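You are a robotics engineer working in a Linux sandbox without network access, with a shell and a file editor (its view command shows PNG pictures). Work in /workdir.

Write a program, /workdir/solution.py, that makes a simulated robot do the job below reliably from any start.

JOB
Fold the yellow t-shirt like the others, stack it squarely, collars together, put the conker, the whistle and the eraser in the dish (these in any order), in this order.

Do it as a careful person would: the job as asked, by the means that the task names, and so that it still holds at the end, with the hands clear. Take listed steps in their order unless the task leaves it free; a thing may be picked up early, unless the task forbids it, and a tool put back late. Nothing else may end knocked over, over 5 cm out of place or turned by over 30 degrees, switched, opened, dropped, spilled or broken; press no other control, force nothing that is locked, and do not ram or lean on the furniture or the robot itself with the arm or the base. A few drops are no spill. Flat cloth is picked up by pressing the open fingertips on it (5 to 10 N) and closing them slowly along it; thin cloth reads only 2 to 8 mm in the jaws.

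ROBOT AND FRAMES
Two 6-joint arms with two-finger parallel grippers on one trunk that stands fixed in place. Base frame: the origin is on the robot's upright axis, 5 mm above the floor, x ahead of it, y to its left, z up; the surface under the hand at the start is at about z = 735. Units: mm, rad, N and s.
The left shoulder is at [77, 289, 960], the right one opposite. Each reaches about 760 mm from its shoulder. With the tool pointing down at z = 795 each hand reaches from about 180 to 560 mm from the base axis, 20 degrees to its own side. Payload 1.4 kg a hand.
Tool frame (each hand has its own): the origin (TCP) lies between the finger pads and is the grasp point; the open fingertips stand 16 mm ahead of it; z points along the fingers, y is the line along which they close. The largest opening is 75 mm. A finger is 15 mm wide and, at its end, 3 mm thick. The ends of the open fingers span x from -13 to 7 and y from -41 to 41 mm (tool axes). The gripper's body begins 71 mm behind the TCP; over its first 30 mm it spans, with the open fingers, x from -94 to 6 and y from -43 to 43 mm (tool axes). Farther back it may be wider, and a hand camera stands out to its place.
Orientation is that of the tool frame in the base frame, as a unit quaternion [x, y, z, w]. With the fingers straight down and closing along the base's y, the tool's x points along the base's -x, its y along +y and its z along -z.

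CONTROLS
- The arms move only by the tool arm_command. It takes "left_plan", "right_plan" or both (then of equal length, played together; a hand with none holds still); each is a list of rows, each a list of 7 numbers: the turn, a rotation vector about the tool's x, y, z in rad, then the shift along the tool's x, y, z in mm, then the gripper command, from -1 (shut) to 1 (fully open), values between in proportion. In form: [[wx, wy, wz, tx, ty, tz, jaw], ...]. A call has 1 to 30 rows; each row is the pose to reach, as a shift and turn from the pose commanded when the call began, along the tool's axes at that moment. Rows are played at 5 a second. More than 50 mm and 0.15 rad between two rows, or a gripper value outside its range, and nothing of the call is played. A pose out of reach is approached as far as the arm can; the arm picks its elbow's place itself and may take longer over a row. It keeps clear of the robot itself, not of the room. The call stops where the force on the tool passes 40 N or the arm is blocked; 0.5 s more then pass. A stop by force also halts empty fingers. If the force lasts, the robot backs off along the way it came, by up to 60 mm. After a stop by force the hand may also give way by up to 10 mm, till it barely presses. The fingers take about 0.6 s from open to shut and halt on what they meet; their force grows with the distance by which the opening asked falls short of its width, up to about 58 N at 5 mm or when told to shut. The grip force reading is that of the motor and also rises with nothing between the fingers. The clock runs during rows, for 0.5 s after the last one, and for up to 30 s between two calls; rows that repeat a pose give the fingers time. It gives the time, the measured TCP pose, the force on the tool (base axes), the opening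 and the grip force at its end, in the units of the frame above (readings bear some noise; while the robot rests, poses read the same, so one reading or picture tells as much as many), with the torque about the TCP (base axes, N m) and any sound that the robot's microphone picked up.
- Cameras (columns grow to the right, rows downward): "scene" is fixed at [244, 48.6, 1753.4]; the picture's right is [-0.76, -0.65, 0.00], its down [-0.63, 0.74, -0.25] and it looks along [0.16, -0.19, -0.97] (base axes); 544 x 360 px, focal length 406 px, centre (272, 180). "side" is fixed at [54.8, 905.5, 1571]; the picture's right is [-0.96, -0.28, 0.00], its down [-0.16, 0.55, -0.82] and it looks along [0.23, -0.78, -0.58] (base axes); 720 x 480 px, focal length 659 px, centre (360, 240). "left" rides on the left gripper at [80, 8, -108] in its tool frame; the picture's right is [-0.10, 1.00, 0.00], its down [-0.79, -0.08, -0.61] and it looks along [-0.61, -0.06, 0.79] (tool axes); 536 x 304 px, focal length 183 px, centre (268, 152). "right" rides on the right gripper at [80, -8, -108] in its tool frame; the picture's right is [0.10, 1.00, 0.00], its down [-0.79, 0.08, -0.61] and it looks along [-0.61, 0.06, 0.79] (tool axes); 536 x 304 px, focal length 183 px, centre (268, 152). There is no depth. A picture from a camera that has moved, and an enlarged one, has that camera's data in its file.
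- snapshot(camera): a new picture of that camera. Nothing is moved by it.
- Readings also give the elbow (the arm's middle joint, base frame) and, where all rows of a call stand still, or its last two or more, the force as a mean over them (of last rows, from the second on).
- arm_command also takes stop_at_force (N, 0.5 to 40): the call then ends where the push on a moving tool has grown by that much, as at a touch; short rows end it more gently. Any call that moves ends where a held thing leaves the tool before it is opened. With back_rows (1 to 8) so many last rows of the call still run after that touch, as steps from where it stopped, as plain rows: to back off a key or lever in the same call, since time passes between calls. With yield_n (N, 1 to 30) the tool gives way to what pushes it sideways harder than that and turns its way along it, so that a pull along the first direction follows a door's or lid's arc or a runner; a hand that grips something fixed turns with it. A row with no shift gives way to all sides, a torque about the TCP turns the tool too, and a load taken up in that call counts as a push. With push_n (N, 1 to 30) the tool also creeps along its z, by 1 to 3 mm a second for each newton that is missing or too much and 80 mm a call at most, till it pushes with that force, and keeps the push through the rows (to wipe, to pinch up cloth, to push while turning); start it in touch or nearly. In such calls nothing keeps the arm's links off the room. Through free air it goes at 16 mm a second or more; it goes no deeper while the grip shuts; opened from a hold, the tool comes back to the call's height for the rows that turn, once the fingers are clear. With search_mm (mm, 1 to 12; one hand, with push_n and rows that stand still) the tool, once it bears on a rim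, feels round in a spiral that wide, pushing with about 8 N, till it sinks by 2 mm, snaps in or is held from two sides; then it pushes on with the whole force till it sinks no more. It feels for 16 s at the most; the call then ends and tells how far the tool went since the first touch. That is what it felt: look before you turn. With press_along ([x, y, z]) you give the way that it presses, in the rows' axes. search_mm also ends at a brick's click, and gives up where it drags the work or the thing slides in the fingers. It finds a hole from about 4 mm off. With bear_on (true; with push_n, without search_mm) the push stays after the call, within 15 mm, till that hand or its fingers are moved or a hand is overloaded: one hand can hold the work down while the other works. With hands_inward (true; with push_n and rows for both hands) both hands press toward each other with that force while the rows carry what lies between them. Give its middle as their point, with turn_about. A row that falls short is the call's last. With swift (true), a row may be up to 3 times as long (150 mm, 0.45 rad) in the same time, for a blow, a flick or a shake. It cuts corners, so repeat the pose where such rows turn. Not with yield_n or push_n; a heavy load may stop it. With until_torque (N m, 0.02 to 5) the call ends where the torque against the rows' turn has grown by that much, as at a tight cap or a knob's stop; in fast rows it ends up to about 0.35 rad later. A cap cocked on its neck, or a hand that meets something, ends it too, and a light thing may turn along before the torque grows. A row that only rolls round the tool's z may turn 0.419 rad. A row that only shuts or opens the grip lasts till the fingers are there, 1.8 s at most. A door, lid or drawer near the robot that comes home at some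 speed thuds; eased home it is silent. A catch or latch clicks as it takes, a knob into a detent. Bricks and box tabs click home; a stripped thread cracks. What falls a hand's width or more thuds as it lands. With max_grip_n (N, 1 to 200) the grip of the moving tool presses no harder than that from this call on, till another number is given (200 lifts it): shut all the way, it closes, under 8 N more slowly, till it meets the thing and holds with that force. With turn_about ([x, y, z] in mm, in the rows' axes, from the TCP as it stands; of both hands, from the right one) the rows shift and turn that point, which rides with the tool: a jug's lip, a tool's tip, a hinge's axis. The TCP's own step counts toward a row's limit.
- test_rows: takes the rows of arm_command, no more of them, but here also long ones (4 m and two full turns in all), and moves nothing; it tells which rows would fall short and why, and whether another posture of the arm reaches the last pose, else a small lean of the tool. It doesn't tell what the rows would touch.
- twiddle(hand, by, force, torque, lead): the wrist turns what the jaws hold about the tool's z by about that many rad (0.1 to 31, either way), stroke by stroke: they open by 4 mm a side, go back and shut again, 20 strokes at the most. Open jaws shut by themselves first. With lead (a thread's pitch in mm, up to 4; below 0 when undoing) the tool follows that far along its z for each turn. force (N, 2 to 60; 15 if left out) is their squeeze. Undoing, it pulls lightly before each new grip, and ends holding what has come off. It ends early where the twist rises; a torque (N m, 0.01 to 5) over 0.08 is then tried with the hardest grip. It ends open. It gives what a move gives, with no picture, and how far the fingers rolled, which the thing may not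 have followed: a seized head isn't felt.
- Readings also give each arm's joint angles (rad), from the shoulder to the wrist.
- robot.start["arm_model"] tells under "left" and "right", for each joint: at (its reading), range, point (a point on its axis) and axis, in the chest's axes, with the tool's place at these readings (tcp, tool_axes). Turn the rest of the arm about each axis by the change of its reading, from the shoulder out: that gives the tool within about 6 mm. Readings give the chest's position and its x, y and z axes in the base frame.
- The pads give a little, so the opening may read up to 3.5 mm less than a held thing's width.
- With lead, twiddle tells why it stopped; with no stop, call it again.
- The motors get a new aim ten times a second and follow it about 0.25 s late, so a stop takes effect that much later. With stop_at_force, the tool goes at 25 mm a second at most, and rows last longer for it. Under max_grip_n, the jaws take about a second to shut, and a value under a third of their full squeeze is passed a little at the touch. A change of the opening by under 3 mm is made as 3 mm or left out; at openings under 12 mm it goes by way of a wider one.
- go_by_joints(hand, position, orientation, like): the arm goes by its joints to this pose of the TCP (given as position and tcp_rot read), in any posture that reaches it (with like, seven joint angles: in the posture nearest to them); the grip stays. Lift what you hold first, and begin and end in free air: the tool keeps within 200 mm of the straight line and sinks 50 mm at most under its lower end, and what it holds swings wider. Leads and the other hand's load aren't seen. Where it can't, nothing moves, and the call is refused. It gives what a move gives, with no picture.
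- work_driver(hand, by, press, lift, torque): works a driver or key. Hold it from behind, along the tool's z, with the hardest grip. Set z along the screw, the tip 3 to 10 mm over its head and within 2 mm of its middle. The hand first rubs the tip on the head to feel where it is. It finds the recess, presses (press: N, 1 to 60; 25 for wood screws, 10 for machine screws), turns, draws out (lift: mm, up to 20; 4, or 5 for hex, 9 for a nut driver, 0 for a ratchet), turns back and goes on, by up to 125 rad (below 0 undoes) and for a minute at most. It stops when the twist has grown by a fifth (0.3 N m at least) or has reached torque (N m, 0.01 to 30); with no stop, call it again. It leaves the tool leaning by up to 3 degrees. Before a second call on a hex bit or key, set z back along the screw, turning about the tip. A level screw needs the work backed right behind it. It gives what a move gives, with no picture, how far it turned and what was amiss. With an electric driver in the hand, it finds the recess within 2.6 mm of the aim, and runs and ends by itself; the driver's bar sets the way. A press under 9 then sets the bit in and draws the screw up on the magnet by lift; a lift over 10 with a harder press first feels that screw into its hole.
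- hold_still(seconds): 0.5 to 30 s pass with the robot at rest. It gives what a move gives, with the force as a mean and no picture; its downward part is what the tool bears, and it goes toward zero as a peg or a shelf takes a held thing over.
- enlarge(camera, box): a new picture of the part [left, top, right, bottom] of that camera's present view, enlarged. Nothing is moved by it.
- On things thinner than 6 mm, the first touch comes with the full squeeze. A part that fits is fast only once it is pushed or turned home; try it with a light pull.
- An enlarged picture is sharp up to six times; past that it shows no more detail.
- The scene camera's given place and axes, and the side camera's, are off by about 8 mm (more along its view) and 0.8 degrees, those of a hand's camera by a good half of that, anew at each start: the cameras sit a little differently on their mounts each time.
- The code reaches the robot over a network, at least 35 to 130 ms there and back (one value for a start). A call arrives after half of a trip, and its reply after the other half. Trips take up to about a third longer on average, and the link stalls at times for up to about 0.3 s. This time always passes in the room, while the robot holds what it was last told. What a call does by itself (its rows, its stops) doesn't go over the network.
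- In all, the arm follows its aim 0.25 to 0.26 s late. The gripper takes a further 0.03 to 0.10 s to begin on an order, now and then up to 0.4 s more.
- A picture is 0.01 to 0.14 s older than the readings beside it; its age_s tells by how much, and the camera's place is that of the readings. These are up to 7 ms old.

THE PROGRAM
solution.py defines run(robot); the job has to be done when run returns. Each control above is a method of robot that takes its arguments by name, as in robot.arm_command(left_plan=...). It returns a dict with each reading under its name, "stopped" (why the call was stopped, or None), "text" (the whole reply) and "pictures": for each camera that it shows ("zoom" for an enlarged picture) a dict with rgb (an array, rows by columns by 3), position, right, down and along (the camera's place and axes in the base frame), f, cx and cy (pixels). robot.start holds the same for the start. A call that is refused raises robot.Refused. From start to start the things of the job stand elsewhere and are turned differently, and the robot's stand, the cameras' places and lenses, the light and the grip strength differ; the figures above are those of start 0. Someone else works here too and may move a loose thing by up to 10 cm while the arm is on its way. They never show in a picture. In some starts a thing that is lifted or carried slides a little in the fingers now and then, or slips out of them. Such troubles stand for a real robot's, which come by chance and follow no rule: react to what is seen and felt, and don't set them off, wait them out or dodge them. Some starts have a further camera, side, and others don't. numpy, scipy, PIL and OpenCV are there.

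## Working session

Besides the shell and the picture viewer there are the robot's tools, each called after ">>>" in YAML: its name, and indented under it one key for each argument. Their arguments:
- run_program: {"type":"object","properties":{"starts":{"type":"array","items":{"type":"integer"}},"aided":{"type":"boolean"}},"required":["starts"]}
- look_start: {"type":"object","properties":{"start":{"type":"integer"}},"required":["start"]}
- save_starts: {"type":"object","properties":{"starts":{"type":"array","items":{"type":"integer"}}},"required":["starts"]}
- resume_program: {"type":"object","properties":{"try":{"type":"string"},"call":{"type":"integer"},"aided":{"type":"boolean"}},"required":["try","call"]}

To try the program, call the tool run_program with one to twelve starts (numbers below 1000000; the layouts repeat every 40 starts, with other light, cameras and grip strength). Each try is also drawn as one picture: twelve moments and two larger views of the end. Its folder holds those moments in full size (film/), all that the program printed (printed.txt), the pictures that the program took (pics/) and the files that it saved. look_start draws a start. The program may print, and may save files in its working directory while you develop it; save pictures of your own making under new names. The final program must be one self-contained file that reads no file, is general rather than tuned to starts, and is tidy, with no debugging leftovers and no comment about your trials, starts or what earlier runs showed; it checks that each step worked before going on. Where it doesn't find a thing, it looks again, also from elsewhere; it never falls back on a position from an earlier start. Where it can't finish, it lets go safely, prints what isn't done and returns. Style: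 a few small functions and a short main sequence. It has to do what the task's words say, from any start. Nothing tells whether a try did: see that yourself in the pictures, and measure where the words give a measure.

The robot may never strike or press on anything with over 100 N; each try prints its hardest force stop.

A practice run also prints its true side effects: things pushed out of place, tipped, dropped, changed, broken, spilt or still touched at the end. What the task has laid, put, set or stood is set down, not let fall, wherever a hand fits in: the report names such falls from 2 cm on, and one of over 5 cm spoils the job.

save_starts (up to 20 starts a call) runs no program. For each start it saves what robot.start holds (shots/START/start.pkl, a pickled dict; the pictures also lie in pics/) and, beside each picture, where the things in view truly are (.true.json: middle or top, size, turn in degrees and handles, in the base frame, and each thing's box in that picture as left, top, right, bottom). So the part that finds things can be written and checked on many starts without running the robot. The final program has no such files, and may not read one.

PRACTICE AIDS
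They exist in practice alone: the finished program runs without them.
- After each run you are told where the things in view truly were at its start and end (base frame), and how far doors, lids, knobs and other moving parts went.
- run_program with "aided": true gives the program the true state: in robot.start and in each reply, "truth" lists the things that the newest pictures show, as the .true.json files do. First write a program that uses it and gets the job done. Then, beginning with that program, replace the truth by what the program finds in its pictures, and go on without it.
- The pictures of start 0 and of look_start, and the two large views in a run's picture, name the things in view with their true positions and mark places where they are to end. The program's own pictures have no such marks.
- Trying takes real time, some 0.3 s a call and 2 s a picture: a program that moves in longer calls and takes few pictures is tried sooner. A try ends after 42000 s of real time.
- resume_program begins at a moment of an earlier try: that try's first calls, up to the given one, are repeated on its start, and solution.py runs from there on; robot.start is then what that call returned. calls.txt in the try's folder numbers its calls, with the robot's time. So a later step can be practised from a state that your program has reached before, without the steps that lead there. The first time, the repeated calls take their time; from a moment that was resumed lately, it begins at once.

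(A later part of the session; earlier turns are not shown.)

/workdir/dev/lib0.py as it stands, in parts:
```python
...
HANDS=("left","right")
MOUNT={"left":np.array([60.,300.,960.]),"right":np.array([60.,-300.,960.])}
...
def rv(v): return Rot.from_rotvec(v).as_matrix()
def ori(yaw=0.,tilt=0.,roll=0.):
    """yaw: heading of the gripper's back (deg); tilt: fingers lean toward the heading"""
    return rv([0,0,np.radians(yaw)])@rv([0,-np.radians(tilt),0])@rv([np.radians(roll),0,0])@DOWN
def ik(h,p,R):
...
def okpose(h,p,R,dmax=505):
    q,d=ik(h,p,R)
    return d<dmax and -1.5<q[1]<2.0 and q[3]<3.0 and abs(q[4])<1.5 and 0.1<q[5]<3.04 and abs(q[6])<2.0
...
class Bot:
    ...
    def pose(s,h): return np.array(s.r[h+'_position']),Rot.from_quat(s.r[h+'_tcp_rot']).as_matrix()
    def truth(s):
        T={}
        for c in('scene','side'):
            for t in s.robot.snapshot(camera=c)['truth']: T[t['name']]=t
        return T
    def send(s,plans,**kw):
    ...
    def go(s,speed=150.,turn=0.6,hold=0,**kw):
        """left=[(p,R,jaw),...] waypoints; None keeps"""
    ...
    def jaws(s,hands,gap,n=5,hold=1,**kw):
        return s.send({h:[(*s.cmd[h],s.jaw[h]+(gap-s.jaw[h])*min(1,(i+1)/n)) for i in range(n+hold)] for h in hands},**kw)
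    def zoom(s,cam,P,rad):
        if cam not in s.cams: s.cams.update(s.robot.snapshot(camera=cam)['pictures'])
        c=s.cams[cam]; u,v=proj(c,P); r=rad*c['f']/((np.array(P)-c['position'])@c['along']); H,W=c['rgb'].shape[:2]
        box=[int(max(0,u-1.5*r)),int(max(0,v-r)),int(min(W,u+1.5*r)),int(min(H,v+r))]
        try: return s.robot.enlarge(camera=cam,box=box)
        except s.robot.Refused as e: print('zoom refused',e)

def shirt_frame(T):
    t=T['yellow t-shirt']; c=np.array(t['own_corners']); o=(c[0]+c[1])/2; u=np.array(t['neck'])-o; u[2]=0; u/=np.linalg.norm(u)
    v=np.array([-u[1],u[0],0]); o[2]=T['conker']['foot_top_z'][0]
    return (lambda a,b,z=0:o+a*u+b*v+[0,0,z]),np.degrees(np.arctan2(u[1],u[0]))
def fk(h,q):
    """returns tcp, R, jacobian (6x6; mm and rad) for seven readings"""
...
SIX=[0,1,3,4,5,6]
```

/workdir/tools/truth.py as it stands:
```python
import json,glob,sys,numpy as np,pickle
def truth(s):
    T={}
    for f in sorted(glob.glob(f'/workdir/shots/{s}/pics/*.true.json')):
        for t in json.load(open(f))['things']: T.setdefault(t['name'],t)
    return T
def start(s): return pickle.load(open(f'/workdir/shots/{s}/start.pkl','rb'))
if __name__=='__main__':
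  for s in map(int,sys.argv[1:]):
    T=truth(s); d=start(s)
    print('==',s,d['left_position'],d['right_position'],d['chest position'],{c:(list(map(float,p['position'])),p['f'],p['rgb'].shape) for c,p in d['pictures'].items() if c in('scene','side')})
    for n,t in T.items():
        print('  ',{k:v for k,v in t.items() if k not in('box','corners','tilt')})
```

```bash
cd /workdir; cat >> dev/lib0.py <<'E'
KJ=np.array([80,80,80,10,10,10.])
TIP=np.array([2.,0,15]); UP=np.array([0,0,1.])
def at(tip,R,jaw=None): return (np.asarray(tip,float)-R@TIP,R,jaw)
def pressed(h,tip,R,F,jaw=None):
    q,_=ik(h,tip-R@TIP,R); p,_,J=fk(h,q)
    Jv=J[:3]+np.cross(J[3:].T,R@TIP).T
    q[SIX]+=Jv.T@(-F*UP)/1000/KJ
    p,R,_=fk(h,q); return (p,R,jaw)
def azim(h,p): return np.degrees(np.arctan2(p[1]-MOUNT[h][1],p[0]-60))
def mintilt(h,tip,yaw,t0=0,roll=0,dmax=495):
    for t in range(t0,95,2):
        if okpose(h,*at(tip,ori(yaw,t,roll))[:2],dmax): return t
    print('UNREACHABLE',h,tip,yaw); return 45
def tipof(b,h):
    p,R=b.pose(h); return p+R@TIP
def pinch(b,spec,F=10,n=6,hover=45):
    """spec: hand->(tip,R,gap,shift while closing)"""
    b.go(speed=240,turn=0.7,**{h:at(t+hover*UP,R,g) for h,(t,R,g,s) in spec.items()})
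    b.go(speed=80,**{h:[at(t+3*UP,R),pressed(h,t,R,F)] for h,(t,R,g,s) in spec.items()})
    for h in spec: print('   tip err',h,tipof(b,h)-spec[h][0])
    b.send({h:[pressed(h,t+s*k/n,R,F,g*(1-k/n)) for k in range(1,n+1)]+[pressed(h,t+s,R,F,0)] for h,(t,R,g,s) in spec.items()})
    for h in spec: print('   tip err',h,tipof(b,h)-spec[h][0]-spec[h][3])
    return {h:b.r[h+'_finger_gap'] for h in spec}
def look(b,*cams):
    for c in cams: r=b.robot.snapshot(camera=c)
    return r
def shirt(b):
    for t in b.robot.snapshot(camera='side').get('truth',[]):
        if t['name']=='yellow t-shirt': print('SHIRT',{k:v for k,v in t.items() if k not in('name','box','corners')}); return t
def park(b):
    b.go(speed=240,turn=0.7,left=([250,560,1000],ori(30,20),None),right=([280,-400,1000],ori(0,20),None))
E
python3 - <<'E'
import sys; sys.path.insert(0,'/workdir/tools')
from truth import *
import os
print({float(start(s)['pictures']['scene']['position'][0]):s for s in sorted(map(int,os.listdir('/workdir/shots')))},file=open('/tmp/k','w'))
open('/workdir/dev/keys.py','w').write('KEYS='+open('/tmp/k').read()+'''def start_id(robot):
    p=robot.start['pictures'].get('scene') or robot.snapshot(camera='scene')['pictures']['scene']
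    return KEYS.get(float(p['position'][0]))
''')
E
cat > dev/e3.py <<'E'
def unit(v): return v/np.linalg.norm(v)
def grab(b,mk,g,F):
    while True:
        spec=mk(g); gaps=pinch(b,spec,F)
        print('PINCH',g,F,gaps)
        if min(gaps.values())>0.8 or g>=75: return g,spec
        b.send({h:[pressed(h,t+s*(1-k/4),R,3,gg*k/4) for k in range(1,5)] for h,(t,R,gg,s) in spec.items()}) if 0 else b.go(**{h:[pressed(h,t+s,R,F),pressed(h,t,R,F,gg)] for h,(t,R,gg,s) in spec.items()})
        g=min(75,g+20); F+=2
def side_fold(b,H,S,out,g,F,drag,hH,ryaw,sweep):
    u=unit(S-H); yaw=np.degrees(np.arctan2(u[1],u[0]))
    yr=ryaw if ryaw is not None else azim('right',H)
    R={'right':ori(yr,mintilt('right',H,yr,15)),'left':ori(yaw,mintilt('left',S,yaw))}
    def mk(g):
        yv=R['right'][:,1]; yv=yv*np.sign(yv@(u-out))
        return {'right':(H,R['right'],g,yv*g/2),'left':(S,R['left'],g,-out*g/2)}
    g,spec=grab(b,mk,g,F)
    look(b,'left','right')
    base={h:t+s for h,(t,_,_,s) in spec.items()}
    base['right']=base['right']-4*u
    def way(s,z,k=1):
        o={}
        for h in HANDS:
            f=hH if h=='right' else 1
            t=base[h]+out*(s-z*f*k)+UP*max(z*f,8)
            y=yr if h=='right' else yaw
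            t0=int(round(np.degrees(np.arccos(-R[h][2,2]))))
            o[h]=at(t,ori(y,mintilt(h,t,y,t0)))
        return o
    def path(*W,**kw):
        W=[way(*w) for w in W]; b.go(**{h:[w[h] for w in W] for h in HANDS},**kw)
    top=195-g/2
    path((0,8),(0,100,0.6),(0,top,0.85),speed=160)
    look(b,'side','left','right')
    path((drag*0.6,top-20,0.9),(drag*0.8,80,0.9),speed=140)
    look(b,'side')
    path((drag+8,8),speed=110)
    look(b,'side','left','right')
    end={h:tipof(b,h) for h in HANDS}; print('END',end)
    b.go(**{h:[(b.cmd[h][0]+out*3,None,25),(b.cmd[h][0]+out*4,None,25),(b.cmd[h][0]+out*5,None,25),(b.cmd[h][0]+out*(5+sweep),None,25),(b.cmd[h][0]+out*(5+sweep)-b.cmd[h][1][:,2]*90,None,25)] for h in HANDS},speed=120)
    return end
def ball(b,P,yaw,T,g,F,hH,ryaw,sweep,drag2,aH=35,aS=400):
    u=P(1,0)-P(0,0); v=P(0,1)-P(0,0); D=130
    side_fold(b,P(aH,-94),P(aS,-94),-v,g,F,D,1,ryaw,sweep)
    park(b); look(b,'scene'); shirt(b)
    side_fold(b,P(aH,94-D),P(aS,94-D),v,g,F,drag2,hH,None,sweep)
    park(b); look(b,'scene'); t=shirt(b)
    c=-D+drag2
    M={'left':P(215,c+72),'right':P(215,c-72)}
    R={'left':ori(yaw-90,30),'right':ori(yaw+90,mintilt('right',M['right'],yaw+90,20))}
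    g,spec=grab(b,lambda g:{h:(M[h],R[h],g,u*4) for h in HANDS},60,F)
    look(b,'left','right')
    m0=(M['left']+M['right'])/2
    pl=T['folded green t-shirt']; py=pl['yaw']+90; pu=np.array([np.cos(np.radians(py)),np.sin(np.radians(py)),0]); pc=np.array([*pl['centre'][:2],pl['foot_top_z'][1]])
    def way(m,y,pitch):
        Q=rv([0,0,np.radians(y-yaw)])@rv(-v*np.radians(pitch))
        o={h:at(m+Q@(M[h]-m0),Q@R[h]) for h in HANDS}
        for h in HANDS:
            if not okpose(h,*o[h][:2],512): print('BAD',h,m,pitch,ik(h,*o[h][:2]))
        return o
    def path(*W,**kw):
        W=[way(*w) for w in W]; b.go(**{h:[w[h] for w in W] for h in HANDS},**kw)
    path((m0+8*UP,yaw,0),(m0+130*UP,yaw,25),speed=140); look(b,'side')
    path((m0+300*UP,yaw,60),speed=140); look(b,'side','scene')
    path((pc+pu*105+235*UP,py,85),speed=160); look(b,'side')
    path((pc+pu*10+110*UP,py,75),speed=120); look(b,'side')
    path((pc-pu*(115-g/2)+12*UP,py,65),speed=120); look(b,'side','left','right')
    b.jaws(HANDS,30,n=1,hold=0)
    b.go(**{h:[(b.cmd[h][0]-pu*50+UP*10,None,None),(b.cmd[h][0]-pu*60+UP*100,None,None)] for h in HANDS},speed=100)
    park(b); shirt(b); b.zoom('scene',pc,170); b.zoom('side',pc,170)
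def scoop(b,P,yaw,tilt):
    v=P(0,1)-P(0,0)
    for a,e,F in((100,166,4),(290,228,7)):
        R=rv((P(1,0)-P(0,0))*np.radians(-tilt))@ori(yaw); g=40
        print(R[:,2])
        off=-R[:,1]*np.sign(R[2,1])*-1*g/2   # from lower finger to middle
        t=P(a,e+20)+off
        b.go(left=at(t+50*UP,R,g),speed=240,turn=0.7)
        b.go(left=[at(t+3*UP,R),pressed('left',t,R,F),pressed('left',t-v*55,R,F)],speed=60)
        look(b,'left'); b.zoom('side',P(a,e),100)
        b.send({'left':[pressed('left',t-v*55-off*k/4,R,F,g*(1-k/4)) for k in(1,2,3,4,4)]})
        look(b,'left')
        b.go(left=at(t-v*70+UP*50,R)); look(b,'left'); b.zoom('side',P(a,e),100)
        b.go(left=[at(t-v*45-off+UP*5,R),at(t-v*45+UP*5,R,g),at(t+UP*5,R,g),at(t+UP*80,R,g)],speed=100); shirt(b)
def twist(b,P,yaw,mode):
    def Q(p,c,a): return c+rv([0,0,np.radians(a)])@(p-c)
    if mode==0:
        p=P(230,0); c=p
        b.go(left=at(p+45*UP,ori(yaw-30),75),speed=240)
        b.go(left=[at(p+3*UP,ori(yaw-30)),pressed('left',p,ori(yaw-30),6)],speed=80)
        b.go(left=[pressed('left',p+[0,-k*10,0],ori(yaw-30),6) for k in range(1,7)],speed=80); shirt(b)
        p=p+[0,-60,0]
        for a0 in(0,30):
            b.go(left=[pressed('left',p,ori(yaw-30+a0+a),6) for a in range(5,31,5)]); shirt(b)
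    else:
        p=P(40,-135); c=P(330,60)
        R=ori(yaw-45)
        pinch(b,{'left':(p,R,40,np.array([2.,0,0]))})
        for a0 in(0,25):
            b.go(left=[at(Q(p,c,a0+a)+8*UP,ori(yaw-45+a0+a)) for a in range(5,26,5)],speed=100); shirt(b)
    b.go(left=(b.cmd['left'][0]+UP*10,None,75)); b.go(left=(b.cmd['left'][0]+UP*80,None,75)); park(b); shirt(b); look(b,'scene')
def run(robot):
    b=Bot(robot); T={t['name']:t for t in robot.start['truth']}
    P,yaw=shirt_frame(T); s=start_id(robot)
    T.setdefault('folded green t-shirt',{'centre':[509,-185,0],'yaw':-91,'foot_top_z':[0,P(0,0)[2]+62]})
    V={209:(40,10,1,None,25,0),249:(30,10,0.6,None,0,0),329:(60,10,1,None,35,0),289:(40,10,0.6,40,25,30),89:(25,12,1,None,15,30),449:(50,8,0.7,None,25,0),169:(75,10,0.7,40,45,10),369:(35,14,0.7,None,0,15)}
    if s in V: ball(b,P,yaw,T,*V[s]); return
    b.go(right=([280,-400,1000],ori(0,20),None),speed=240)
    if s in(129,409): scoop(b,P,yaw,{129:50,409:68}[s])
    else: twist(b,P,yaw,{9:0,49:1}[s])
E
cat dev/lib0.py dev/keys.py dev/e3.py > solution.py
cat > tools/fake.py <<'E'
"""dry run: kinematic stand-in for the robot, to catch slips in the code and poses out of reach"""
import sys,os,importlib.util; sys.path[:0]=['/workdir/tools','/workdir/dev']
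from truth import *
import lib0
from lib0 import Rot,rv,ik,okpose
class Fake:
    class Refused(Exception): pass
    def __init__(s,n):
        s.start=start(n); s.T=list(truth(n).values()); s.start['truth']=s.T; s.r=dict(s.start); s.t=0
        s.p={h:(np.array(s.r[h+'_position']),Rot.from_quat(s.r[h+'_tcp_rot']).as_matrix()) for h in lib0.HANDS}
    def arm_command(s,left_plan=None,right_plan=None,**kw):
        s.r=r=dict(s.r)
        for h,pl in(('left',left_plan),('right',right_plan)):
            if not pl: continue
            assert len(pl)<=30
            p0,R0=s.p[h]; prev=np.zeros(7); bad=None
            for row in map(np.array,pl):
                if not kw.get('swift'): assert np.linalg.norm((row-prev)[3:6])<=50 and (Rot.from_rotvec(row[:3])*Rot.from_rotvec(prev[:3]).inv()).magnitude()<=0.15,(row,prev)
                prev=row; p,R=p0+R0@row[3:6],R0@rv(row[:3])
                if not okpose(h,p,R,514): bad=(p,*ik(h,p,R))
            if bad: print('!!REACH',h,*bad)
            s.p[h]=(p,R); r[h+'_position']=list(p); r[h+'_tcp_rot']=list(Rot.from_matrix(R).as_quat()); r[h+'_finger_gap']=max(4,(row[6]+1)*37.5); r[h+'_joint angles']=list(ik(h,p,R)[0]); n=len(pl)
        s.t+=n*.2+.6; r['clock']=s.t
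        r.pop('arm_model',None)
        return r
    def snapshot(s,camera): return {'truth':s.T,'pictures':{camera:s.start['pictures'][camera]}}
    def enlarge(s,camera,box): return {'truth':s.T,'pictures':{'zoom':s.start['pictures'][camera]}}
    def hold_still(s,seconds): return s.r
if __name__=='__main__':
    sp=importlib.util.spec_from_file_location('sol','/workdir/solution.py'); m=importlib.util.module_from_spec(sp); sp.loader.exec_module(m)
    os.chdir('/tmp')
    for n in sys.argv[1:]:
        f=Fake(int(n)); print('!!START',n); m.run(f); print('!!time',f.t)
E
python3 tools/fake.py 9 49 89 129 169 209 249 289 329 369 409 449 2>&1 | grep -vE '^\[|^  |SHIRT|PINCH|END'
```

```text
!!START 9
!!time 15.200000000000005
!!START 49
!!REACH left [510.6  -0.5 769. ] [0.5 1.5 0.  0.2 1.4 1.6 0.6] 560.6840704372572
!!REACH left [510.6  -0.5 779. ] [0.5 1.5 0.  0.2 1.4 1.6 0.6] 561.6516953077692
!!REACH left [510.6  -0.5 859. ] [0.5 1.3 0.  0.2 1.6 1.6 0.6] 575.6219478460591
!!REACH left [492.   39.5 869.1] [0.5 1.3 0.  0.2 1.6 1.6 0.5] 538.707085377657
!!time 18.0
!!START 89
BAD right [ 424.  -183.5  812. ] 65 (array([ 0. ,  0.7,  0. ,  2.9, -1.6,  1.2, -1.5]), np.float64(116.09830374534309))
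!!REACH right [ 409.7 -260.1  818.1] [ 0.   0.7  0.   2.9 -1.6  1.2 -1.5] 116.098303745343
!!REACH right [ 409.7 -260.1  818.1] [ 0.   0.7  0.   2.9 -1.6  1.2 -1.5] 116.098303745343
!!REACH right [ 349.7 -259.   918.1] [ 0.1 -0.6  0.   3.1 -0.5  1.2 -1.5] 77.08185141460629
!!REACH right [ 345.6 -267.3  922.9] [ 0.1 -0.7  0.   3.  -0.3  1.3 -1.4] 87.24681465141308
!!time 66.20000000000002
!!START 129
!!REACH left [354.2 485.4 807. ] [-0.7  1.3  0.   0.8  1.8  1.  -1. ] 493.49601611058654
!!REACH left [356.9 482.1 738.7] [-0.7  1.3  0.   0.9  1.5  1.  -1. ] 486.5265812819679
!!REACH left [354.2 485.4 837. ] [-0.7  1.2  0.   0.8  1.8  1.  -1. ] 495.0163455305806
!!REACH left [548.4 532.8 807. ] [-0.6  1.6  0.   0.2  2.   0.9 -0.9] 672.353455775694
!!REACH left [441.8 430.2 731. ] [-0.5  1.7  0.   0.2  1.8  0.9 -0.8] 516.2353952975632
!!REACH left [436.2 436.7 719.3] [-0.5  1.7  0.   0.2  1.7  0.9 -0.8] 516.2356429242667
!!REACH left [543.1 463.  807. ] [-0.5  1.5  0.   0.2  1.9  0.9 -0.8] 628.4553442353914
!!REACH left [548.4 532.8 837. ] [-0.6  1.5  0.   0.2  2.   0.9 -0.9] 673.6313569337213
!!time 25.6
!!START 169
!!REACH right [295.2 289.2 803.3] [ 1.2  1.4  0.   0.2  0.8  1.6 -0. ] 516.852932192212
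BAD right [ 424.  -183.5  819. ] 65 (array([ 0.1,  0.6,  0. ,  2.9, -1.6,  1.3, -1.5]), np.float64(112.82937917052428))
!!REACH right [ 409.4 -259.   825.2] [ 0.1  0.6  0.   2.9 -1.6  1.3 -1.5] 112.829379170524
!!REACH right [ 409.4 -259.   825.2] [ 0.1  0.6  0.   2.9 -1.6  1.3 -1.5] 112.829379170524
!!REACH right [ 349.4 -258.   925.2] [ 0.2 -0.6  0.   3.1 -0.4  1.4 -1.5] 82.74579560874291
!!REACH right [ 345.3 -266.3  929.6] [ 0.2 -0.7  0.   3.  -0.3  1.4 -1.4] 93.89928079691006
!!time 64.19999999999999
!!START 209
!!REACH right [285.9 287.6 751.7] [ 1.2  1.5  0.   0.3  0.7  1.6 -0. ] 515.8234194647841
BAD right [ 424.  -183.5  804. ] 65 (array([ 0.1,  0.7,  0. ,  2.9, -1.7,  1.4, -1.5]), np.float64(118.15549185416918))
!!REACH right [ 409.3 -258.5  810.2] [ 0.1  0.7  0.   2.9 -1.7  1.4 -1.5] 118.15549185416862
!!REACH right [ 409.3 -258.5  810.2] [ 0.1  0.7  0.   2.9 -1.7  1.4 -1.5] 118.15549185416862
!!REACH right [ 349.3 -257.5  910.2] [ 0.2 -0.5  0.   3.1 -0.6  1.4 -1.5] 71.8468145027492
!!REACH right [ 341.2 -274.2  920.8] [ 0.2 -0.7  0.   3.  -0.3  1.5 -1.3] 96.38970559175685
!!time 65.0
!!START 249
BAD right [ 424.  -183.5  817. ] 65 (array([ 0.1,  0.6,  0. ,  2.9, -1.6,  1.4, -1.5]), np.float64(113.56992657634426))
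!!REACH right [ 409.3 -258.5  823.2] [ 0.1  0.6  0.   2.9 -1.6  1.4 -1.5] 113.56992657634413
!!REACH right [ 409.3 -258.5  823.2] [ 0.1  0.6  0.   2.9 -1.6  1.4 -1.5] 113.56992657634413
!!REACH right [ 349.3 -257.5  923.2] [ 0.2 -0.6  0.   3.1 -0.5  1.4 -1.5] 81.79740980527981
!!REACH right [ 345.2 -265.9  927.8] [ 0.2 -0.7  0.   3.  -0.3  1.5 -1.4] 93.30984848208492
!!time 64.4
!!START 289
!!REACH right [287.5 319.4 758.9] [1.2 1.5 0.  0.2 0.7 1.6 0. ] 523.039153008933
BAD right [ 424.  -183.5  813. ] 65 (array([ 0. ,  0.7,  0. ,  2.9, -1.6,  1.2, -1.5]), np.float64(115.75621301077379))
!!REACH right [ 409.7 -260.1  819.1] [ 0.   0.7  0.   2.9 -1.6  1.2 -1.5] 115.75621301077395
!!REACH right [ 409.7 -260.1  819.1] [ 0.   0.7  0.   2.9 -1.6  1.2 -1.5] 115.75621301077395
!!REACH right [ 349.7 -259.   919.1] [ 0.1 -0.6  0.   3.1 -0.5  1.2 -1.5] 77.8567008801517
!!REACH right [ 345.6 -267.3  923.8] [ 0.1 -0.7  0.   3.  -0.3  1.3 -1.4] 88.03684572550641
!!time 66.0
!!START 329
!!REACH right [291.4 282.7 771.5] [ 1.2  1.4  0.   0.4  0.7  1.6 -0. ] 514.2985113934299
BAD right [ 424.  -183.5  806. ] 65 (array([ 0.1,  0.7,  0. ,  2.9, -1.7,  1.4, -1.5]), np.float64(117.36798779034919))
!!REACH right [ 409.3 -258.5  812.2] [ 0.1  0.7  0.   2.9 -1.7  1.4 -1.5] 117.36798779034942
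!!REACH right [ 409.3 -258.5  812.2] [ 0.1  0.7  0.   2.9 -1.7  1.4 -1.5] 117.36798779034942
!!REACH right [ 349.3 -257.5  912.2] [ 0.2 -0.5  0.   3.1 -0.6  1.4 -1.5] 73.31556912931661
!!REACH right [ 341.2 -274.2  922.6] [ 0.2 -0.7  0.   3.  -0.2  1.5 -1.3] 97.89796112238808
!!time 64.8
!!START 369
BAD right [ 424.  -183.5  822. ] 65 (array([ 0.1,  0.6,  0. ,  2.9, -1.5,  1.2, -1.5]), np.float64(112.28941439164501))
!!REACH right [ 409.5 -259.5  828.1] [ 0.1  0.6  0.   2.9 -1.5  1.2 -1.5] 112.28941439164515
!!REACH right [ 409.5 -259.5  828.1] [ 0.1  0.6  0.   2.9 -1.5  1.2 -1.5] 112.28941439164515
!!REACH right [ 349.5 -258.5  928.1] [ 0.1 -0.7  0.   3.1 -0.4  1.3 -1.5] 84.92282373802433
!!REACH right [ 345.4 -266.8  932.4] [ 0.1 -0.7  0.   3.  -0.3  1.3 -1.4] 95.64272676190086
!!time 66.19999999999999
!!START 409
!!REACH left [354.8 493.1 818.2] [-0.8  1.7  0.   0.2  2.3  0.9 -1.3] 537.73298717374
!!REACH left [352.8 443.9 745.4] [-0.7  1.6  0.   0.7  1.9  0.9 -1.2] 503.3440022320039
!!REACH left [353.1 451.1 726.6] [-0.7  1.7  0.   0.5  2.   0.9 -1.2] 512.4775410078681
!!REACH left [349.5 423.3 818.2] [-0.7  1.3  0.   0.9  1.9  0.8 -1.2] 485.8472058911368
!!REACH left [354.8 493.1 848.2] [-0.8  1.6  0.   0.2  2.4  0.9 -1.3] 536.0831834549956
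!!REACH left [549.  540.5 818.2] [-0.6  1.6  0.   0.2  2.3  0.8 -1.2] 714.1295052534281
!!REACH left [407.  407.6 751.3] [-0.6  1.7  0.   0.2  2.   0.8 -1.1] 516.2385818987241
!!REACH left [402.6 410.1 738.2] [-0.6  1.8  0.   0.2  2.   0.8 -1.1] 516.2386945495491
!!REACH left [543.7 470.7 818.2] [-0.5  1.6  0.   0.2  2.2  0.7 -1.1] 669.1953540928465
!!REACH left [549.  540.5 848.2] [-0.6  1.6  0.   0.2  2.3  0.8 -1.2] 713.0710837762102
!!time 27.200000000000003
!!START 449
!!REACH right [290.3 288.3 766.7] [ 1.2  1.5  0.   0.2  0.8  1.6 -0. ] 518.8323047310051
BAD right [ 424.  -183.5  820. ] 65 (array([ 0.1,  0.6,  0. ,  2.9, -1.6,  1.4, -1.5]), np.float64(112.69833484368114))
!!REACH right [ 409.3 -258.5  826.2] [ 0.1  0.6  0.   2.9 -1.6  1.4 -1.5] 112.69833484368115
!!REACH right [ 409.3 -258.5  826.2] [ 0.1  0.6  0.   2.9 -1.6  1.4 -1.5] 112.69833484368115
!!REACH right [ 349.3 -257.5  926.2] [ 0.2 -0.6  0.   3.1 -0.4  1.4 -1.5] 84.21180519795057
!!REACH right [ 345.2 -265.9  930.6] [ 0.2 -0.7  0.   3.  -0.3  1.5 -1.4] 95.71850175851097
!!time 63.79999999999999
```

```bash
cd /workdir; cat >> dev/lib0.py <<'E'
def lean(h,tip,R,dmax=498):
    a=np.radians(azim(h,tip)); n=np.array([np.sin(a),-np.cos(a),0])
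    for t in range(0,80,2):
        for sg in(1,-1):
            Q=rv(n*np.radians(t*sg))@R
            if okpose(h,tip-Q@TIP,Q,dmax): return Q
    print('UNREACHABLE',h,tip); return R
def to(h,tip,R,jaw=None,dmax=498): return at(tip,lean(h,np.asarray(tip,float),R,dmax),jaw)
def ctip(b,h): return b.cmd[h][0]+b.cmd[h][1]@TIP
def by(b,h,d,jaw=None): return to(h,ctip(b,h)+d,b.cmd[h][1],jaw,508)
E
python3 - <<'E'
s=open('/workdir/dev/e3.py').read()
s=s.replace("[(b.cmd[h][0]+out*3,None,25),(b.cmd[h][0]+out*4,None,25),(b.cmd[h][0]+out*5,None,25),(b.cmd[h][0]+out*(5+sweep),None,25),(b.cmd[h][0]+out*(5+sweep)-b.cmd[h][1][:,2]*90,None,25)]","[by(b,h,out*3,25),by(b,h,out*4,25),by(b,h,out*5,25),by(b,h,out*(5+sweep),25),by(b,h,out*(5+sweep)-b.cmd[h][1][:,2]*90,25)]")
s=s.replace("o={h:at(m+Q@(M[h]-m0),Q@R[h]) for h in HANDS}","o={h:to(h,m+Q@(M[h]-m0),Q@R[h],None,510) for h in HANDS}")
s=s.replace("[(b.cmd[h][0]-pu*50+UP*10,None,None),(b.cmd[h][0]-pu*60+UP*100,None,None)]","[by(b,h,-pu*40+UP*20),by(b,h,-pu*40+UP*120)]").replace("py,65)","py,50)")
s=s.replace("""    v=P(0,1)-P(0,0)
    for a,e,F in((100,166,4),(290,228,7)):
        R=rv((P(1,0)-P(0,0))*np.radians(-tilt))@ori(yaw); g=40
        print(R[:,2])
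        off=-R[:,1]*np.sign(R[2,1])*-1*g/2   # from lower finger to middle
        t=P(a,e+20)+off
        b.go(left=at(t+50*UP,R,g),speed=240,turn=0.7)
        b.go(left=[at(t+3*UP,R),pressed('left',t,R,F),pressed('left',t-v*55,R,F)],speed=60)
        look(b,'left'); b.zoom('side',P(a,e),100)
        b.send({'left':[pressed('left',t-v*55-off*k/4,R,F,g*(1-k/4)) for k in(1,2,3,4,4)]})
        look(b,'left')
        b.go(left=at(t-v*70+UP*50,R)); look(b,'left'); b.zoom('side',P(a,e),100)
        b.go(left=[at(t-v*45-off+UP*5,R),at(t-v*45+UP*5,R,g),at(t+UP*5,R,g),at(t+UP*80,R,g)],speed=100); shirt(b)
""","""    for h,a,e,F,y,sg in(('left',255,188,5,yaw+22,1),('right',190,-166,5,yaw+90,-1)):
        v=-rv([0,0,np.radians(y)])[:,0]
        R=ori(y,tilt)@rv([0,0,-sg*np.pi/2]); g=40
        off=R[:,1]*np.sign(R[2,1])*g/2   # from lower finger to middle
        t=P(a,e)+20*v+off; print('!!',R[:,0],R[:,2],t)
        b.go(**{h:at(t+50*UP,R,g)},speed=240,turn=0.7)
        b.go(**{h:[at(t+3*UP,R),pressed(h,t,R,F),pressed(h,t-v*55,R,F)]},speed=60)
        look(b,h); b.zoom('side',P(a,e),100)
        b.send({h:[pressed(h,t-v*55-off*k/4,R,F,g*(1-k/4)) for k in(1,2,3,4,4)]})
        look(b,h)
        b.go(**{h:at(t-v*70+UP*50,R)}); look(b,h); b.zoom('side',P(a,e),100)
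        b.go(**{h:[at(t-v*45-off+UP*5,R),at(t-v*45+UP*5,R,g),at(t+UP*5,R,g),at(t+UP*80,R,g)]},speed=100); shirt(b)
        park(b)
""")
s=s.replace("p=P(40,-135); c=P(330,60)","p=P(40,-135); c=P(280,20)").replace("[at(Q(p,c,a0+a)+8*UP,","[to('left',Q(p,c,a0+a)+8*UP,").replace("b.go(left=(b.cmd['left'][0]+UP*10,None,75)); b.go(left=(b.cmd['left'][0]+UP*80,None,75))","b.go(left=by(b,'left',UP*10,75)); b.go(left=by(b,'left',UP*80,75))")
s=s.replace("b.go(right=([280,-400,1000],ori(0,20),None),speed=240)","b.go(right=([280,-400,1000],ori(0,20),None),speed=240)")
open('/workdir/dev/e3.py','w').write(s)
s=open('/workdir/dev/lib0.py').read()
s=s.replace("{h:at(t+hover*UP,R,g) for","{h:to(h,t+hover*UP,R,g,510) for")
open('/workdir/dev/lib0.py','w').write(s)
E
cat dev/lib0.py dev/keys.py dev/e3.py > solution.py
python3 tools/fake.py 9 49 89 129 169 209 249 289 329 369 409 449 2>&1 | grep -vE '^\[|^  |SHIRT|PINCH|END'
```

```text
!!START 9
!!time 15.200000000000005
!!START 49
!!time 17.8
!!START 89
!!time 66.20000000000002
!!START 129
!! [ 0.3 -1.  -0. ] [ 0.7  0.2 -0.6] [500.2 474.9 747.3]
!! [-1.   0.1 -0. ] [ 0.1  0.8 -0.6] [414.8 121.9 747.3]
!!time 32.800000000000004
!!START 169
!!time 64.19999999999999
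!!START 209
!!time 65.0
!!START 249
!!time 64.4
!!START 289
!!time 66.0
!!START 329
!!time 64.8
!!START 369
!!time 66.19999999999999
!!START 409
!! [ 0.3 -1.  -0. ] [ 0.9  0.3 -0.4] [495.1 473.3 762.5]
!! [-1.   0.1 -0. ] [ 0.1  0.9 -0.4] [414.4 116.6 762.5]
!!time 33.6
!!START 449
!!time 63.79999999999999
```

>>> run_program:
  starts: [9,49,89,129,169,209,249,289,329,369,409,449]
  aided: true

```text
start 9: the program ran to its end; ended at 15 s after 14 calls; force stops 0; side effects: none; picture: runs/006_start9/film.png
truly, at the start (base frame, mm): yellow t-shirt middle [470.0, 291.0, 736.0], its own corners (two of the hem, then the upper outer ends) [[252.0, 475.0, 735.0], [226.0, 143.0, 736.0], [564.0, 31.0, 736.0], [604.0, 534.0, 736.0]], the middle of its top edge [672.0, 275.0, 735.0], 100% lying open; conker middle [294.0, -64.0, 745.0], turned 30.0 degrees; finds dish top [290.0, -250.0, 737.0], turned 77.0 degrees; whistle middle [286.0, -1.0, 742.0], turned 174.0 degrees; eraser middle [355.0, 2.0, 741.0], turned -32.0 degrees; folded green t-shirt middle [509.0, -185.0, 785.0], turned -91.0 degrees; dish middle [290.0, -250.0, 747.0], turned 77.0 degrees; folded white t-shirt middle [514.0, -192.0, 764.0], turned -90.0 degrees; folded blue t-shirt middle [518.0, -188.0, 743.0], turned -92.0 degrees
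truly, at the end (base frame, mm): yellow t-shirt middle [475.0, 229.0, 737.0], its own corners (two of the hem, then the upper outer ends) [[245.0, 370.0, 735.0], [259.0, 93.0, 735.0], [576.0, -15.0, 735.0], [569.0, 479.0, 736.0]], the middle of its top edge [672.0, 233.0, 735.0], 94% lying open; conker middle [294.0, -64.0, 745.0], turned 30.0 degrees; finds dish top [290.0, -250.0, 737.0], turned 77.0 degrees; whistle middle [286.0, -1.0, 742.0], turned 174.0 degrees; eraser middle [355.0, 2.0, 741.0], turned -32.0 degrees; dish middle [290.0, -250.0, 747.0], turned 77.0 degrees; folded green t-shirt middle [509.0, -185.0, 785.0], turned -91.0 degrees; folded white t-shirt middle [514.0, -192.0, 764.0], turned -90.0 degrees; folded blue t-shirt middle [518.0, -188.0, 743.0], turned -92.0 degrees
[1.8 rt2] right n=6 cmd [ 280. -400. 1000.] err [-3.  -0.6 -2.1] rot [-0.1  0.7 -0.5] F [2.8, -0.4, 1.3] gap 75.0 0.0  
[3.7 rt3] left n=7 cmd [469.9 289.9 793. ] err [-6.7  1.6  2.6] rot [0.5 0.6 0.3] F [-5.9, 0.2, 0.9] gap 75.0 0.1  
[5.3 rt28] left n=5 cmd [464.2 288.  733.2] err [ 4.2  2.5 17.9] rot [ 0.6 -1.1 -0.1] F [-5.3, 0.4, 6.7] gap 75.0 0.1  
[7.0 rt75] left n=6 cmd [464.5 229.2 732.8] err [ 4.1  9.  18.6] rot [ 0.9 -0.9 -0.2] F [-5.1, 3.4, 8.3] gap 74.8 0.1  
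SHIRT {'centre': [468.0, 249.0, 736.0], 'top_z': 745.0, 'own_corners': [[261.0, 432.0, 735.0], [228.0, 101.0, 735.0], [567.0, -5.0, 735.0], [583.0, 494.0, 736.0]], 'lies_open': 1.0, 'neck': [668.0, 241.0, 735.0]}
[8.9 rt125] left n=6 cmd [465.7 231.9 732.8] err [-5.7  2.3 19.5] rot [ 0.7  1.1 -1.4] F [-6.2, 1.1, 7.9] gap 74.8 0.0  
SHIRT {'centre': [471.0, 236.0, 736.0], 'top_z': 752.0, 'own_corners': [[254.0, 402.0, 735.0], [239.0, 92.0, 736.0], [574.0, -13.0, 734.0], [576.0, 484.0, 736.0]], 'lies_open': 0.99, 'neck': [670.0, 235.0, 735.0]}
[10.7 rt172] left n=6 cmd [464.6 234.9 732.8] err [-8.9 -5.7 19.6] rot [-1.7  2.6 -1.6] F [0.0, -0.6, 7.5] gap 74.8 0.0  
SHIRT {'centre': [475.0, 229.0, 737.0], 'top_z': 766.0, 'own_corners': [[246.0, 371.0, 735.0], [258.0, 93.0, 736.0], [576.0, -15.0, 735.0], [569.0, 479.0, 736.0]], 'lies_open': 0.94, 'neck': [672.0, 233.0, 735.0]}
[11.5 rt191] left n=1 cmd [464.6 234.9 742.8] err [-8.8 -5.8 10. ] rot [-1.6  2.4 -1.2] F [4.5, -0.9, 4.3] gap 75.0 0.1  
[12.6 rt214] left n=3 cmd [464.6 234.9 822.8] err [-3.1 -5.3 -7.9] rot [-0.9  0.9 -0.6] F [-1.8, 0.1, -2.6] gap 75.0 0.1  
[15.0 rt216] left n=9 cmd [ 250.  560. 1000.] err [0.1 1.2 0.8] rot [0.9 0.2 0.4] F [-1.9, -3.9, -2.3] gap 75.0 0.0  
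[15.0 rt216] right n=9 cmd [ 280. -400. 1000.] err [-3.3 -0.5 -2.6] rot [-0.1  0.8 -0.5] F [2.8, -0.7, 1.6] gap 75.0 0.1  
SHIRT {'centre': [475.0, 229.0, 737.0], 'top_z': 766.0, 'own_corners': [[245.0, 370.0, 735.0], [259.0, 93.0, 735.0], [576.0, -15.0, 735.0], [569.0, 479.0, 736.0]], 'lies_open': 0.94, 'neck': [672.0, 233.0, 735.0]}

start 49: the program ran to its end; ended at 25 s after 13 calls; force stops 0; side effects: none; picture: runs/006_start49/film.png
truly, at the start (base frame, mm): yellow t-shirt middle [470.0, 291.0, 748.0], its own corners (two of the hem, then the upper outer ends) [[252.0, 475.0, 748.0], [226.0, 143.0, 748.0], [564.0, 31.0, 749.0], [604.0, 534.0, 749.0]], the middle of its top edge [672.0, 275.0, 748.0], 100% lying open; conker middle [294.0, -64.0, 758.0], turned 30.0 degrees; finds dish top [290.0, -250.0, 750.0], turned 77.0 degrees; whistle middle [286.0, -1.0, 755.0], turned 174.0 degrees; eraser middle [355.0, 2.0, 754.0], turned -32.0 degrees; folded green t-shirt middle [509.0, -185.0, 798.0], turned -91.0 degrees; dish middle [290.0, -250.0, 760.0], turned 77.0 degrees; folded white t-shirt middle [514.0, -192.0, 777.0], turned -90.0 degrees; folded blue t-shirt middle [518.0, -188.0, 756.0], turned -92.0 degrees
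truly, at the end (base frame, mm): yellow t-shirt middle [496.0, 216.0, 751.0], its own corners (two of the hem, then the upper outer ends) [[232.0, 233.0, 748.0], [435.0, -25.0, 750.0], [590.0, 24.0, 748.0], [497.0, 490.0, 749.0]], the middle of its top edge [658.0, 280.0, 748.0], 88% lying open; conker middle [294.0, -64.0, 758.0], turned 30.0 degrees; finds dish top [290.0, -250.0, 750.0], turned 77.0 degrees; whistle middle [286.0, -1.0, 755.0], turned 174.0 degrees; eraser middle [355.0, 2.0, 754.0], turned -32.0 degrees; dish middle [290.0, -250.0, 760.0], turned 77.0 degrees; folded green t-shirt middle [509.0, -185.0, 798.0], turned -91.0 degrees; folded white t-shirt middle [514.0, -192.0, 777.0], turned -90.0 degrees; folded blue t-shirt middle [518.0, -188.0, 756.0], turned -92.0 degrees
[2.0 rt2] right n=7 cmd [ 280. -400. 1000.] err [-2.7  0.3 -2.9] rot [-0.1  1.1 -0.4] F [-1.4, 1.5, -2.4] gap 75.1 0.0  
[4.0 rt3] left n=7 cmd [269.6 169.8 806. ] err [2.6 0.6 4.9] rot [ 0.1 -0.6  0.8] F [1.4, -0.1, 1.6] gap 40.0 0.1  
[5.4 rt18] left n=4 cmd [267.5 168.8 751.1] err [ 4.3  1.3 12.7] rot [ 0.6 -0.6  0.4] F [-1.8, 1.7, 13.6] gap 40.0 0.0  
   tip err left [2.3 0.3 2.8]
[12.7 rt203] left n=7 cmd [269.4 168.8 751. ] err [ 0.3 -0.  12.4] rot [ 0.1 -0.1  0.2] F [-2.6, 1.3, 13.3] gap 2.5 57.1  
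   tip err left [-2.  -1.1  2.4]
[15.3 rt260] left n=10 cmd [351.   76.9 769. ] err [-0.7 -0.5  2.4] rot [-0.6 -0.5 -1.1] F [-5.5, 3.2, 0.9] gap 2.3 56.6  
SHIRT {'centre': [471.0, 244.0, 750.0], 'top_z': 783.0, 'own_corners': [[214.0, 344.0, 748.0], [330.0, 44.0, 752.0], [580.0, 22.0, 748.0], [537.0, 513.0, 749.0]], 'lies_open': 0.97, 'neck': [660.0, 276.0, 748.0]}
[18.0 rt317] left n=10 cmd [463.2  27.8 769.1] err [-4.3  1.4  5.7] rot [ 0.5  0.4 -1.2] F [-3.2, 1.8, 0.5] gap 2.3 56.4  
SHIRT {'centre': [497.0, 216.0, 751.0], 'top_z': 781.0, 'own_corners': [[233.0, 230.0, 750.0], [450.0, -10.0, 748.0], [590.0, 24.0, 748.0], [497.0, 490.0, 749.0]], 'lies_open': 0.87, 'neck': [658.0, 280.0, 748.0]}
[19.5 rt332] left n=1 cmd [463.2  27.8 779.1] err [-1.7 -0.8 -0.1] rot [ 0.2 -0.  -0.5] F [-2.3, 1.0, -1.6] gap 75.1 0.0  
[20.8 rt333] left n=3 cmd [463.2  27.8 859.1] err [ -3.9   0.1 -14.6] rot [ 0.9  1.2 -0.5] F [-6.2, 3.7, -3.5] gap 75.1 0.0  
[24.2 rt335] left n=13 cmd [ 250.  560. 1000.] err [-0.1  0.3 -0.4] rot [ 0.8 -0.2  0.1] F [-3.8, -4.4, -3.8] gap 75.1 0.0  
[24.2 rt335] right n=13 cmd [ 280. -400. 1000.] err [-2.7  0.1 -2.9] rot [-0.1  1.1 -0.4] F [-0.6, 0.6, -1.3] gap 75.1 0.0  
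SHIRT {'centre': [496.0, 216.0, 751.0], 'top_z': 781.0, 'own_corners': [[232.0, 233.0, 748.0], [435.0, -25.0, 750.0], [590.0, 24.0, 748.0], [497.0, 490.0, 749.0]], 'lies_open': 0.88, 'neck': [658.0, 280.0, 748.0]}

start 89: the program ran to its end; ended at 69 s after 70 calls; force stops 0; side effects: none; picture: runs/006_start89/film.png
truly, at the start (base frame, mm): yellow t-shirt middle [470.0, 291.0, 740.0], its own corners (two of the hem, then the upper outer ends) [[252.0, 475.0, 739.0], [226.0, 143.0, 740.0], [564.0, 31.0, 741.0], [604.0, 534.0, 741.0]], the middle of its top edge [672.0, 275.0, 739.0], 100% lying open; conker middle [294.0, -64.0, 750.0], turned 30.0 degrees; finds dish top [290.0, -250.0, 742.0], turned 77.0 degrees; whistle middle [286.0, -1.0, 747.0], turned 174.0 degrees; eraser middle [355.0, 2.0, 746.0], turned -32.0 degrees; folded green t-shirt middle [509.0, -185.0, 790.0], turned -91.0 degrees; dish middle [290.0, -250.0, 752.0], turned 77.0 degrees; folded white t-shirt middle [514.0, -192.0, 768.0], turned -90.0 degrees; folded blue t-shirt middle [518.0, -188.0, 748.0], turned -92.0 degrees
truly, at the end (base frame, mm): yellow t-shirt middle [515.0, 291.0, 746.0], its own corners (two of the hem, then the upper outer ends) [[277.0, 406.0, 739.0], [308.0, 181.0, 746.0], [592.0, 267.0, 739.0], [618.0, 507.0, 739.0]], the middle of its top edge [697.0, 255.0, 739.0], 71% lying open; conker middle [294.0, -64.0, 750.0], turned 30.0 degrees; finds dish top [290.0, -250.0, 742.0], turned 77.0 degrees; whistle middle [286.0, -1.0, 747.0], turned 174.0 degrees; eraser middle [355.0, 2.0, 746.0], turned -32.0 degrees; folded green t-shirt middle [509.0, -185.0, 790.0], turned -91.0 degrees
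ar as the arm can': 'row 2 (row 2: the arm would meet the other arm; short by 13.0 mm and 0.052 rad)'}
[62.3 rt484] left n=14 cmd [ 601.4 -108.8 1036.2] err [-35.3 287.4  46.1] rot [-3.7 25.  17.8] F [-5.7, 2.4, -1.7] gap 0.0 45.6  
[62.3 rt484] right n=14 cmd [ 598.3 -263.3 1036.3] err [-274.8  335.4   13.4] rot [45.  -0.3  1.5] F [-0.5, 1.1, 1.5] gap 0.0 45.1  
    {'right hand out of reach, approached as far as the arm can': 'row 9 (row 9: joint 4 at its end (1 is at the shoulder); short by 28.0 mm and 0.035 rad)'}
[64.3 rt486] left n=7 cmd [ 506.8 -107.2  913.6] err [-63.  238.9 100.1] rot [-4.3 24.3 17.7] F [4.7, -1.6, 1.0] gap 0.0 46.0  
[64.3 rt486] right n=7 cmd [ 503.8 -261.7  913.7] err [-274.7  416.2   48.2] rot [44.3 -0.3  2.3] F [0.3, -5.2, 2.9] gap 0.0 45.4  
[65.4 rt488] left n=6 cmd [ 422.2 -105.7  821. ] err [-14.7 226.8 177.5] rot [-1.8  7.1 18.8] F [4.6, -3.5, 0.8] gap 0.0 45.0  
[65.4 rt488] right n=6 cmd [ 419.2 -260.2  821.2] err [-202.1  424.9  128.4] rot [ 43.2 -20.5  -6. ] F [2.1, -3.7, 3.3] gap 0.0 45.7  
    {'right hand out of reach, approached as far as the arm can': "row 2 (row 2: the arm would meet the robot's body; short by 19.0 mm and 0.07 rad)"}
[66.7 rt491] left n=1 cmd [ 422.2 -105.7  821. ] err [-16.4 227.9 175. ] rot [-1.5  7.7 18.9] F [2.7, -1.9, 0.6] gap 30.0 0.0  
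[66.7 rt491] right n=1 cmd [ 419.2 -260.2  821.2] err [-202.1  425.   128.3] rot [ 43.2 -20.6  -6.1] F [2.1, -1.9, 1.4] gap 30.0 0.2  
[67.9 rt492] left n=8 cmd [ 382.2 -105.   941. ] err [-14.6 215.8  73.4] rot [-1.3  8.3 18.1] F [1.0, 0.4, -3.8] gap 30.0 0.0  
[67.9 rt492] right n=8 cmd [ 379.2 -259.5  941.2] err [-191.7  427.9    9.9] rot [ 41.8 -20.9  -3.9] F [1.9, 0.1, 1.7] gap 30.0 0.0  
    {'right hand out of reach, approached as far as the arm can': "row 3 (row 3: the arm would meet the robot's body; short by 15.0 mm and 0.0 rad)"}
[68.9 rt493] left n=17 cmd [ 250.  560. 1000.] err [ 100.9 -421.5   31.6] rot [ 38.3 -27.7 -93.6] F [1.8, -2.7, 2.2] gap 30.0 0.0  
[68.9 rt493] right n=17 cmd [ 280. -400. 1000.] err [-92.1 566.  -46.8] rot [-18.5 -82.7  52.1] F [1.4, 2.6, -0.6] gap 30.0 0.1  
    {'right hand out of reach, approached as far as the arm can': "row 1 (row 1: the arm would meet the robot's body; short by 7.0 mm and 0.07 rad)"}
SHIRT {'centre': [515.0, 291.0, 746.0], 'top_z': 785.0, 'own_corners': [[277.0, 406.0, 739.0], [308.0, 181.0, 746.0], [592.0, 267.0, 739.0], [618.0, 507.0, 739.0]], 'lies_open': 0.71, 'neck': [697.0, 255.0, 739.0]}

start 129: the program crashed; ended at 9 s after 6 calls; force stops 1, the hardest at 45 N; side effects: none; picture: runs/006_start129/film.png
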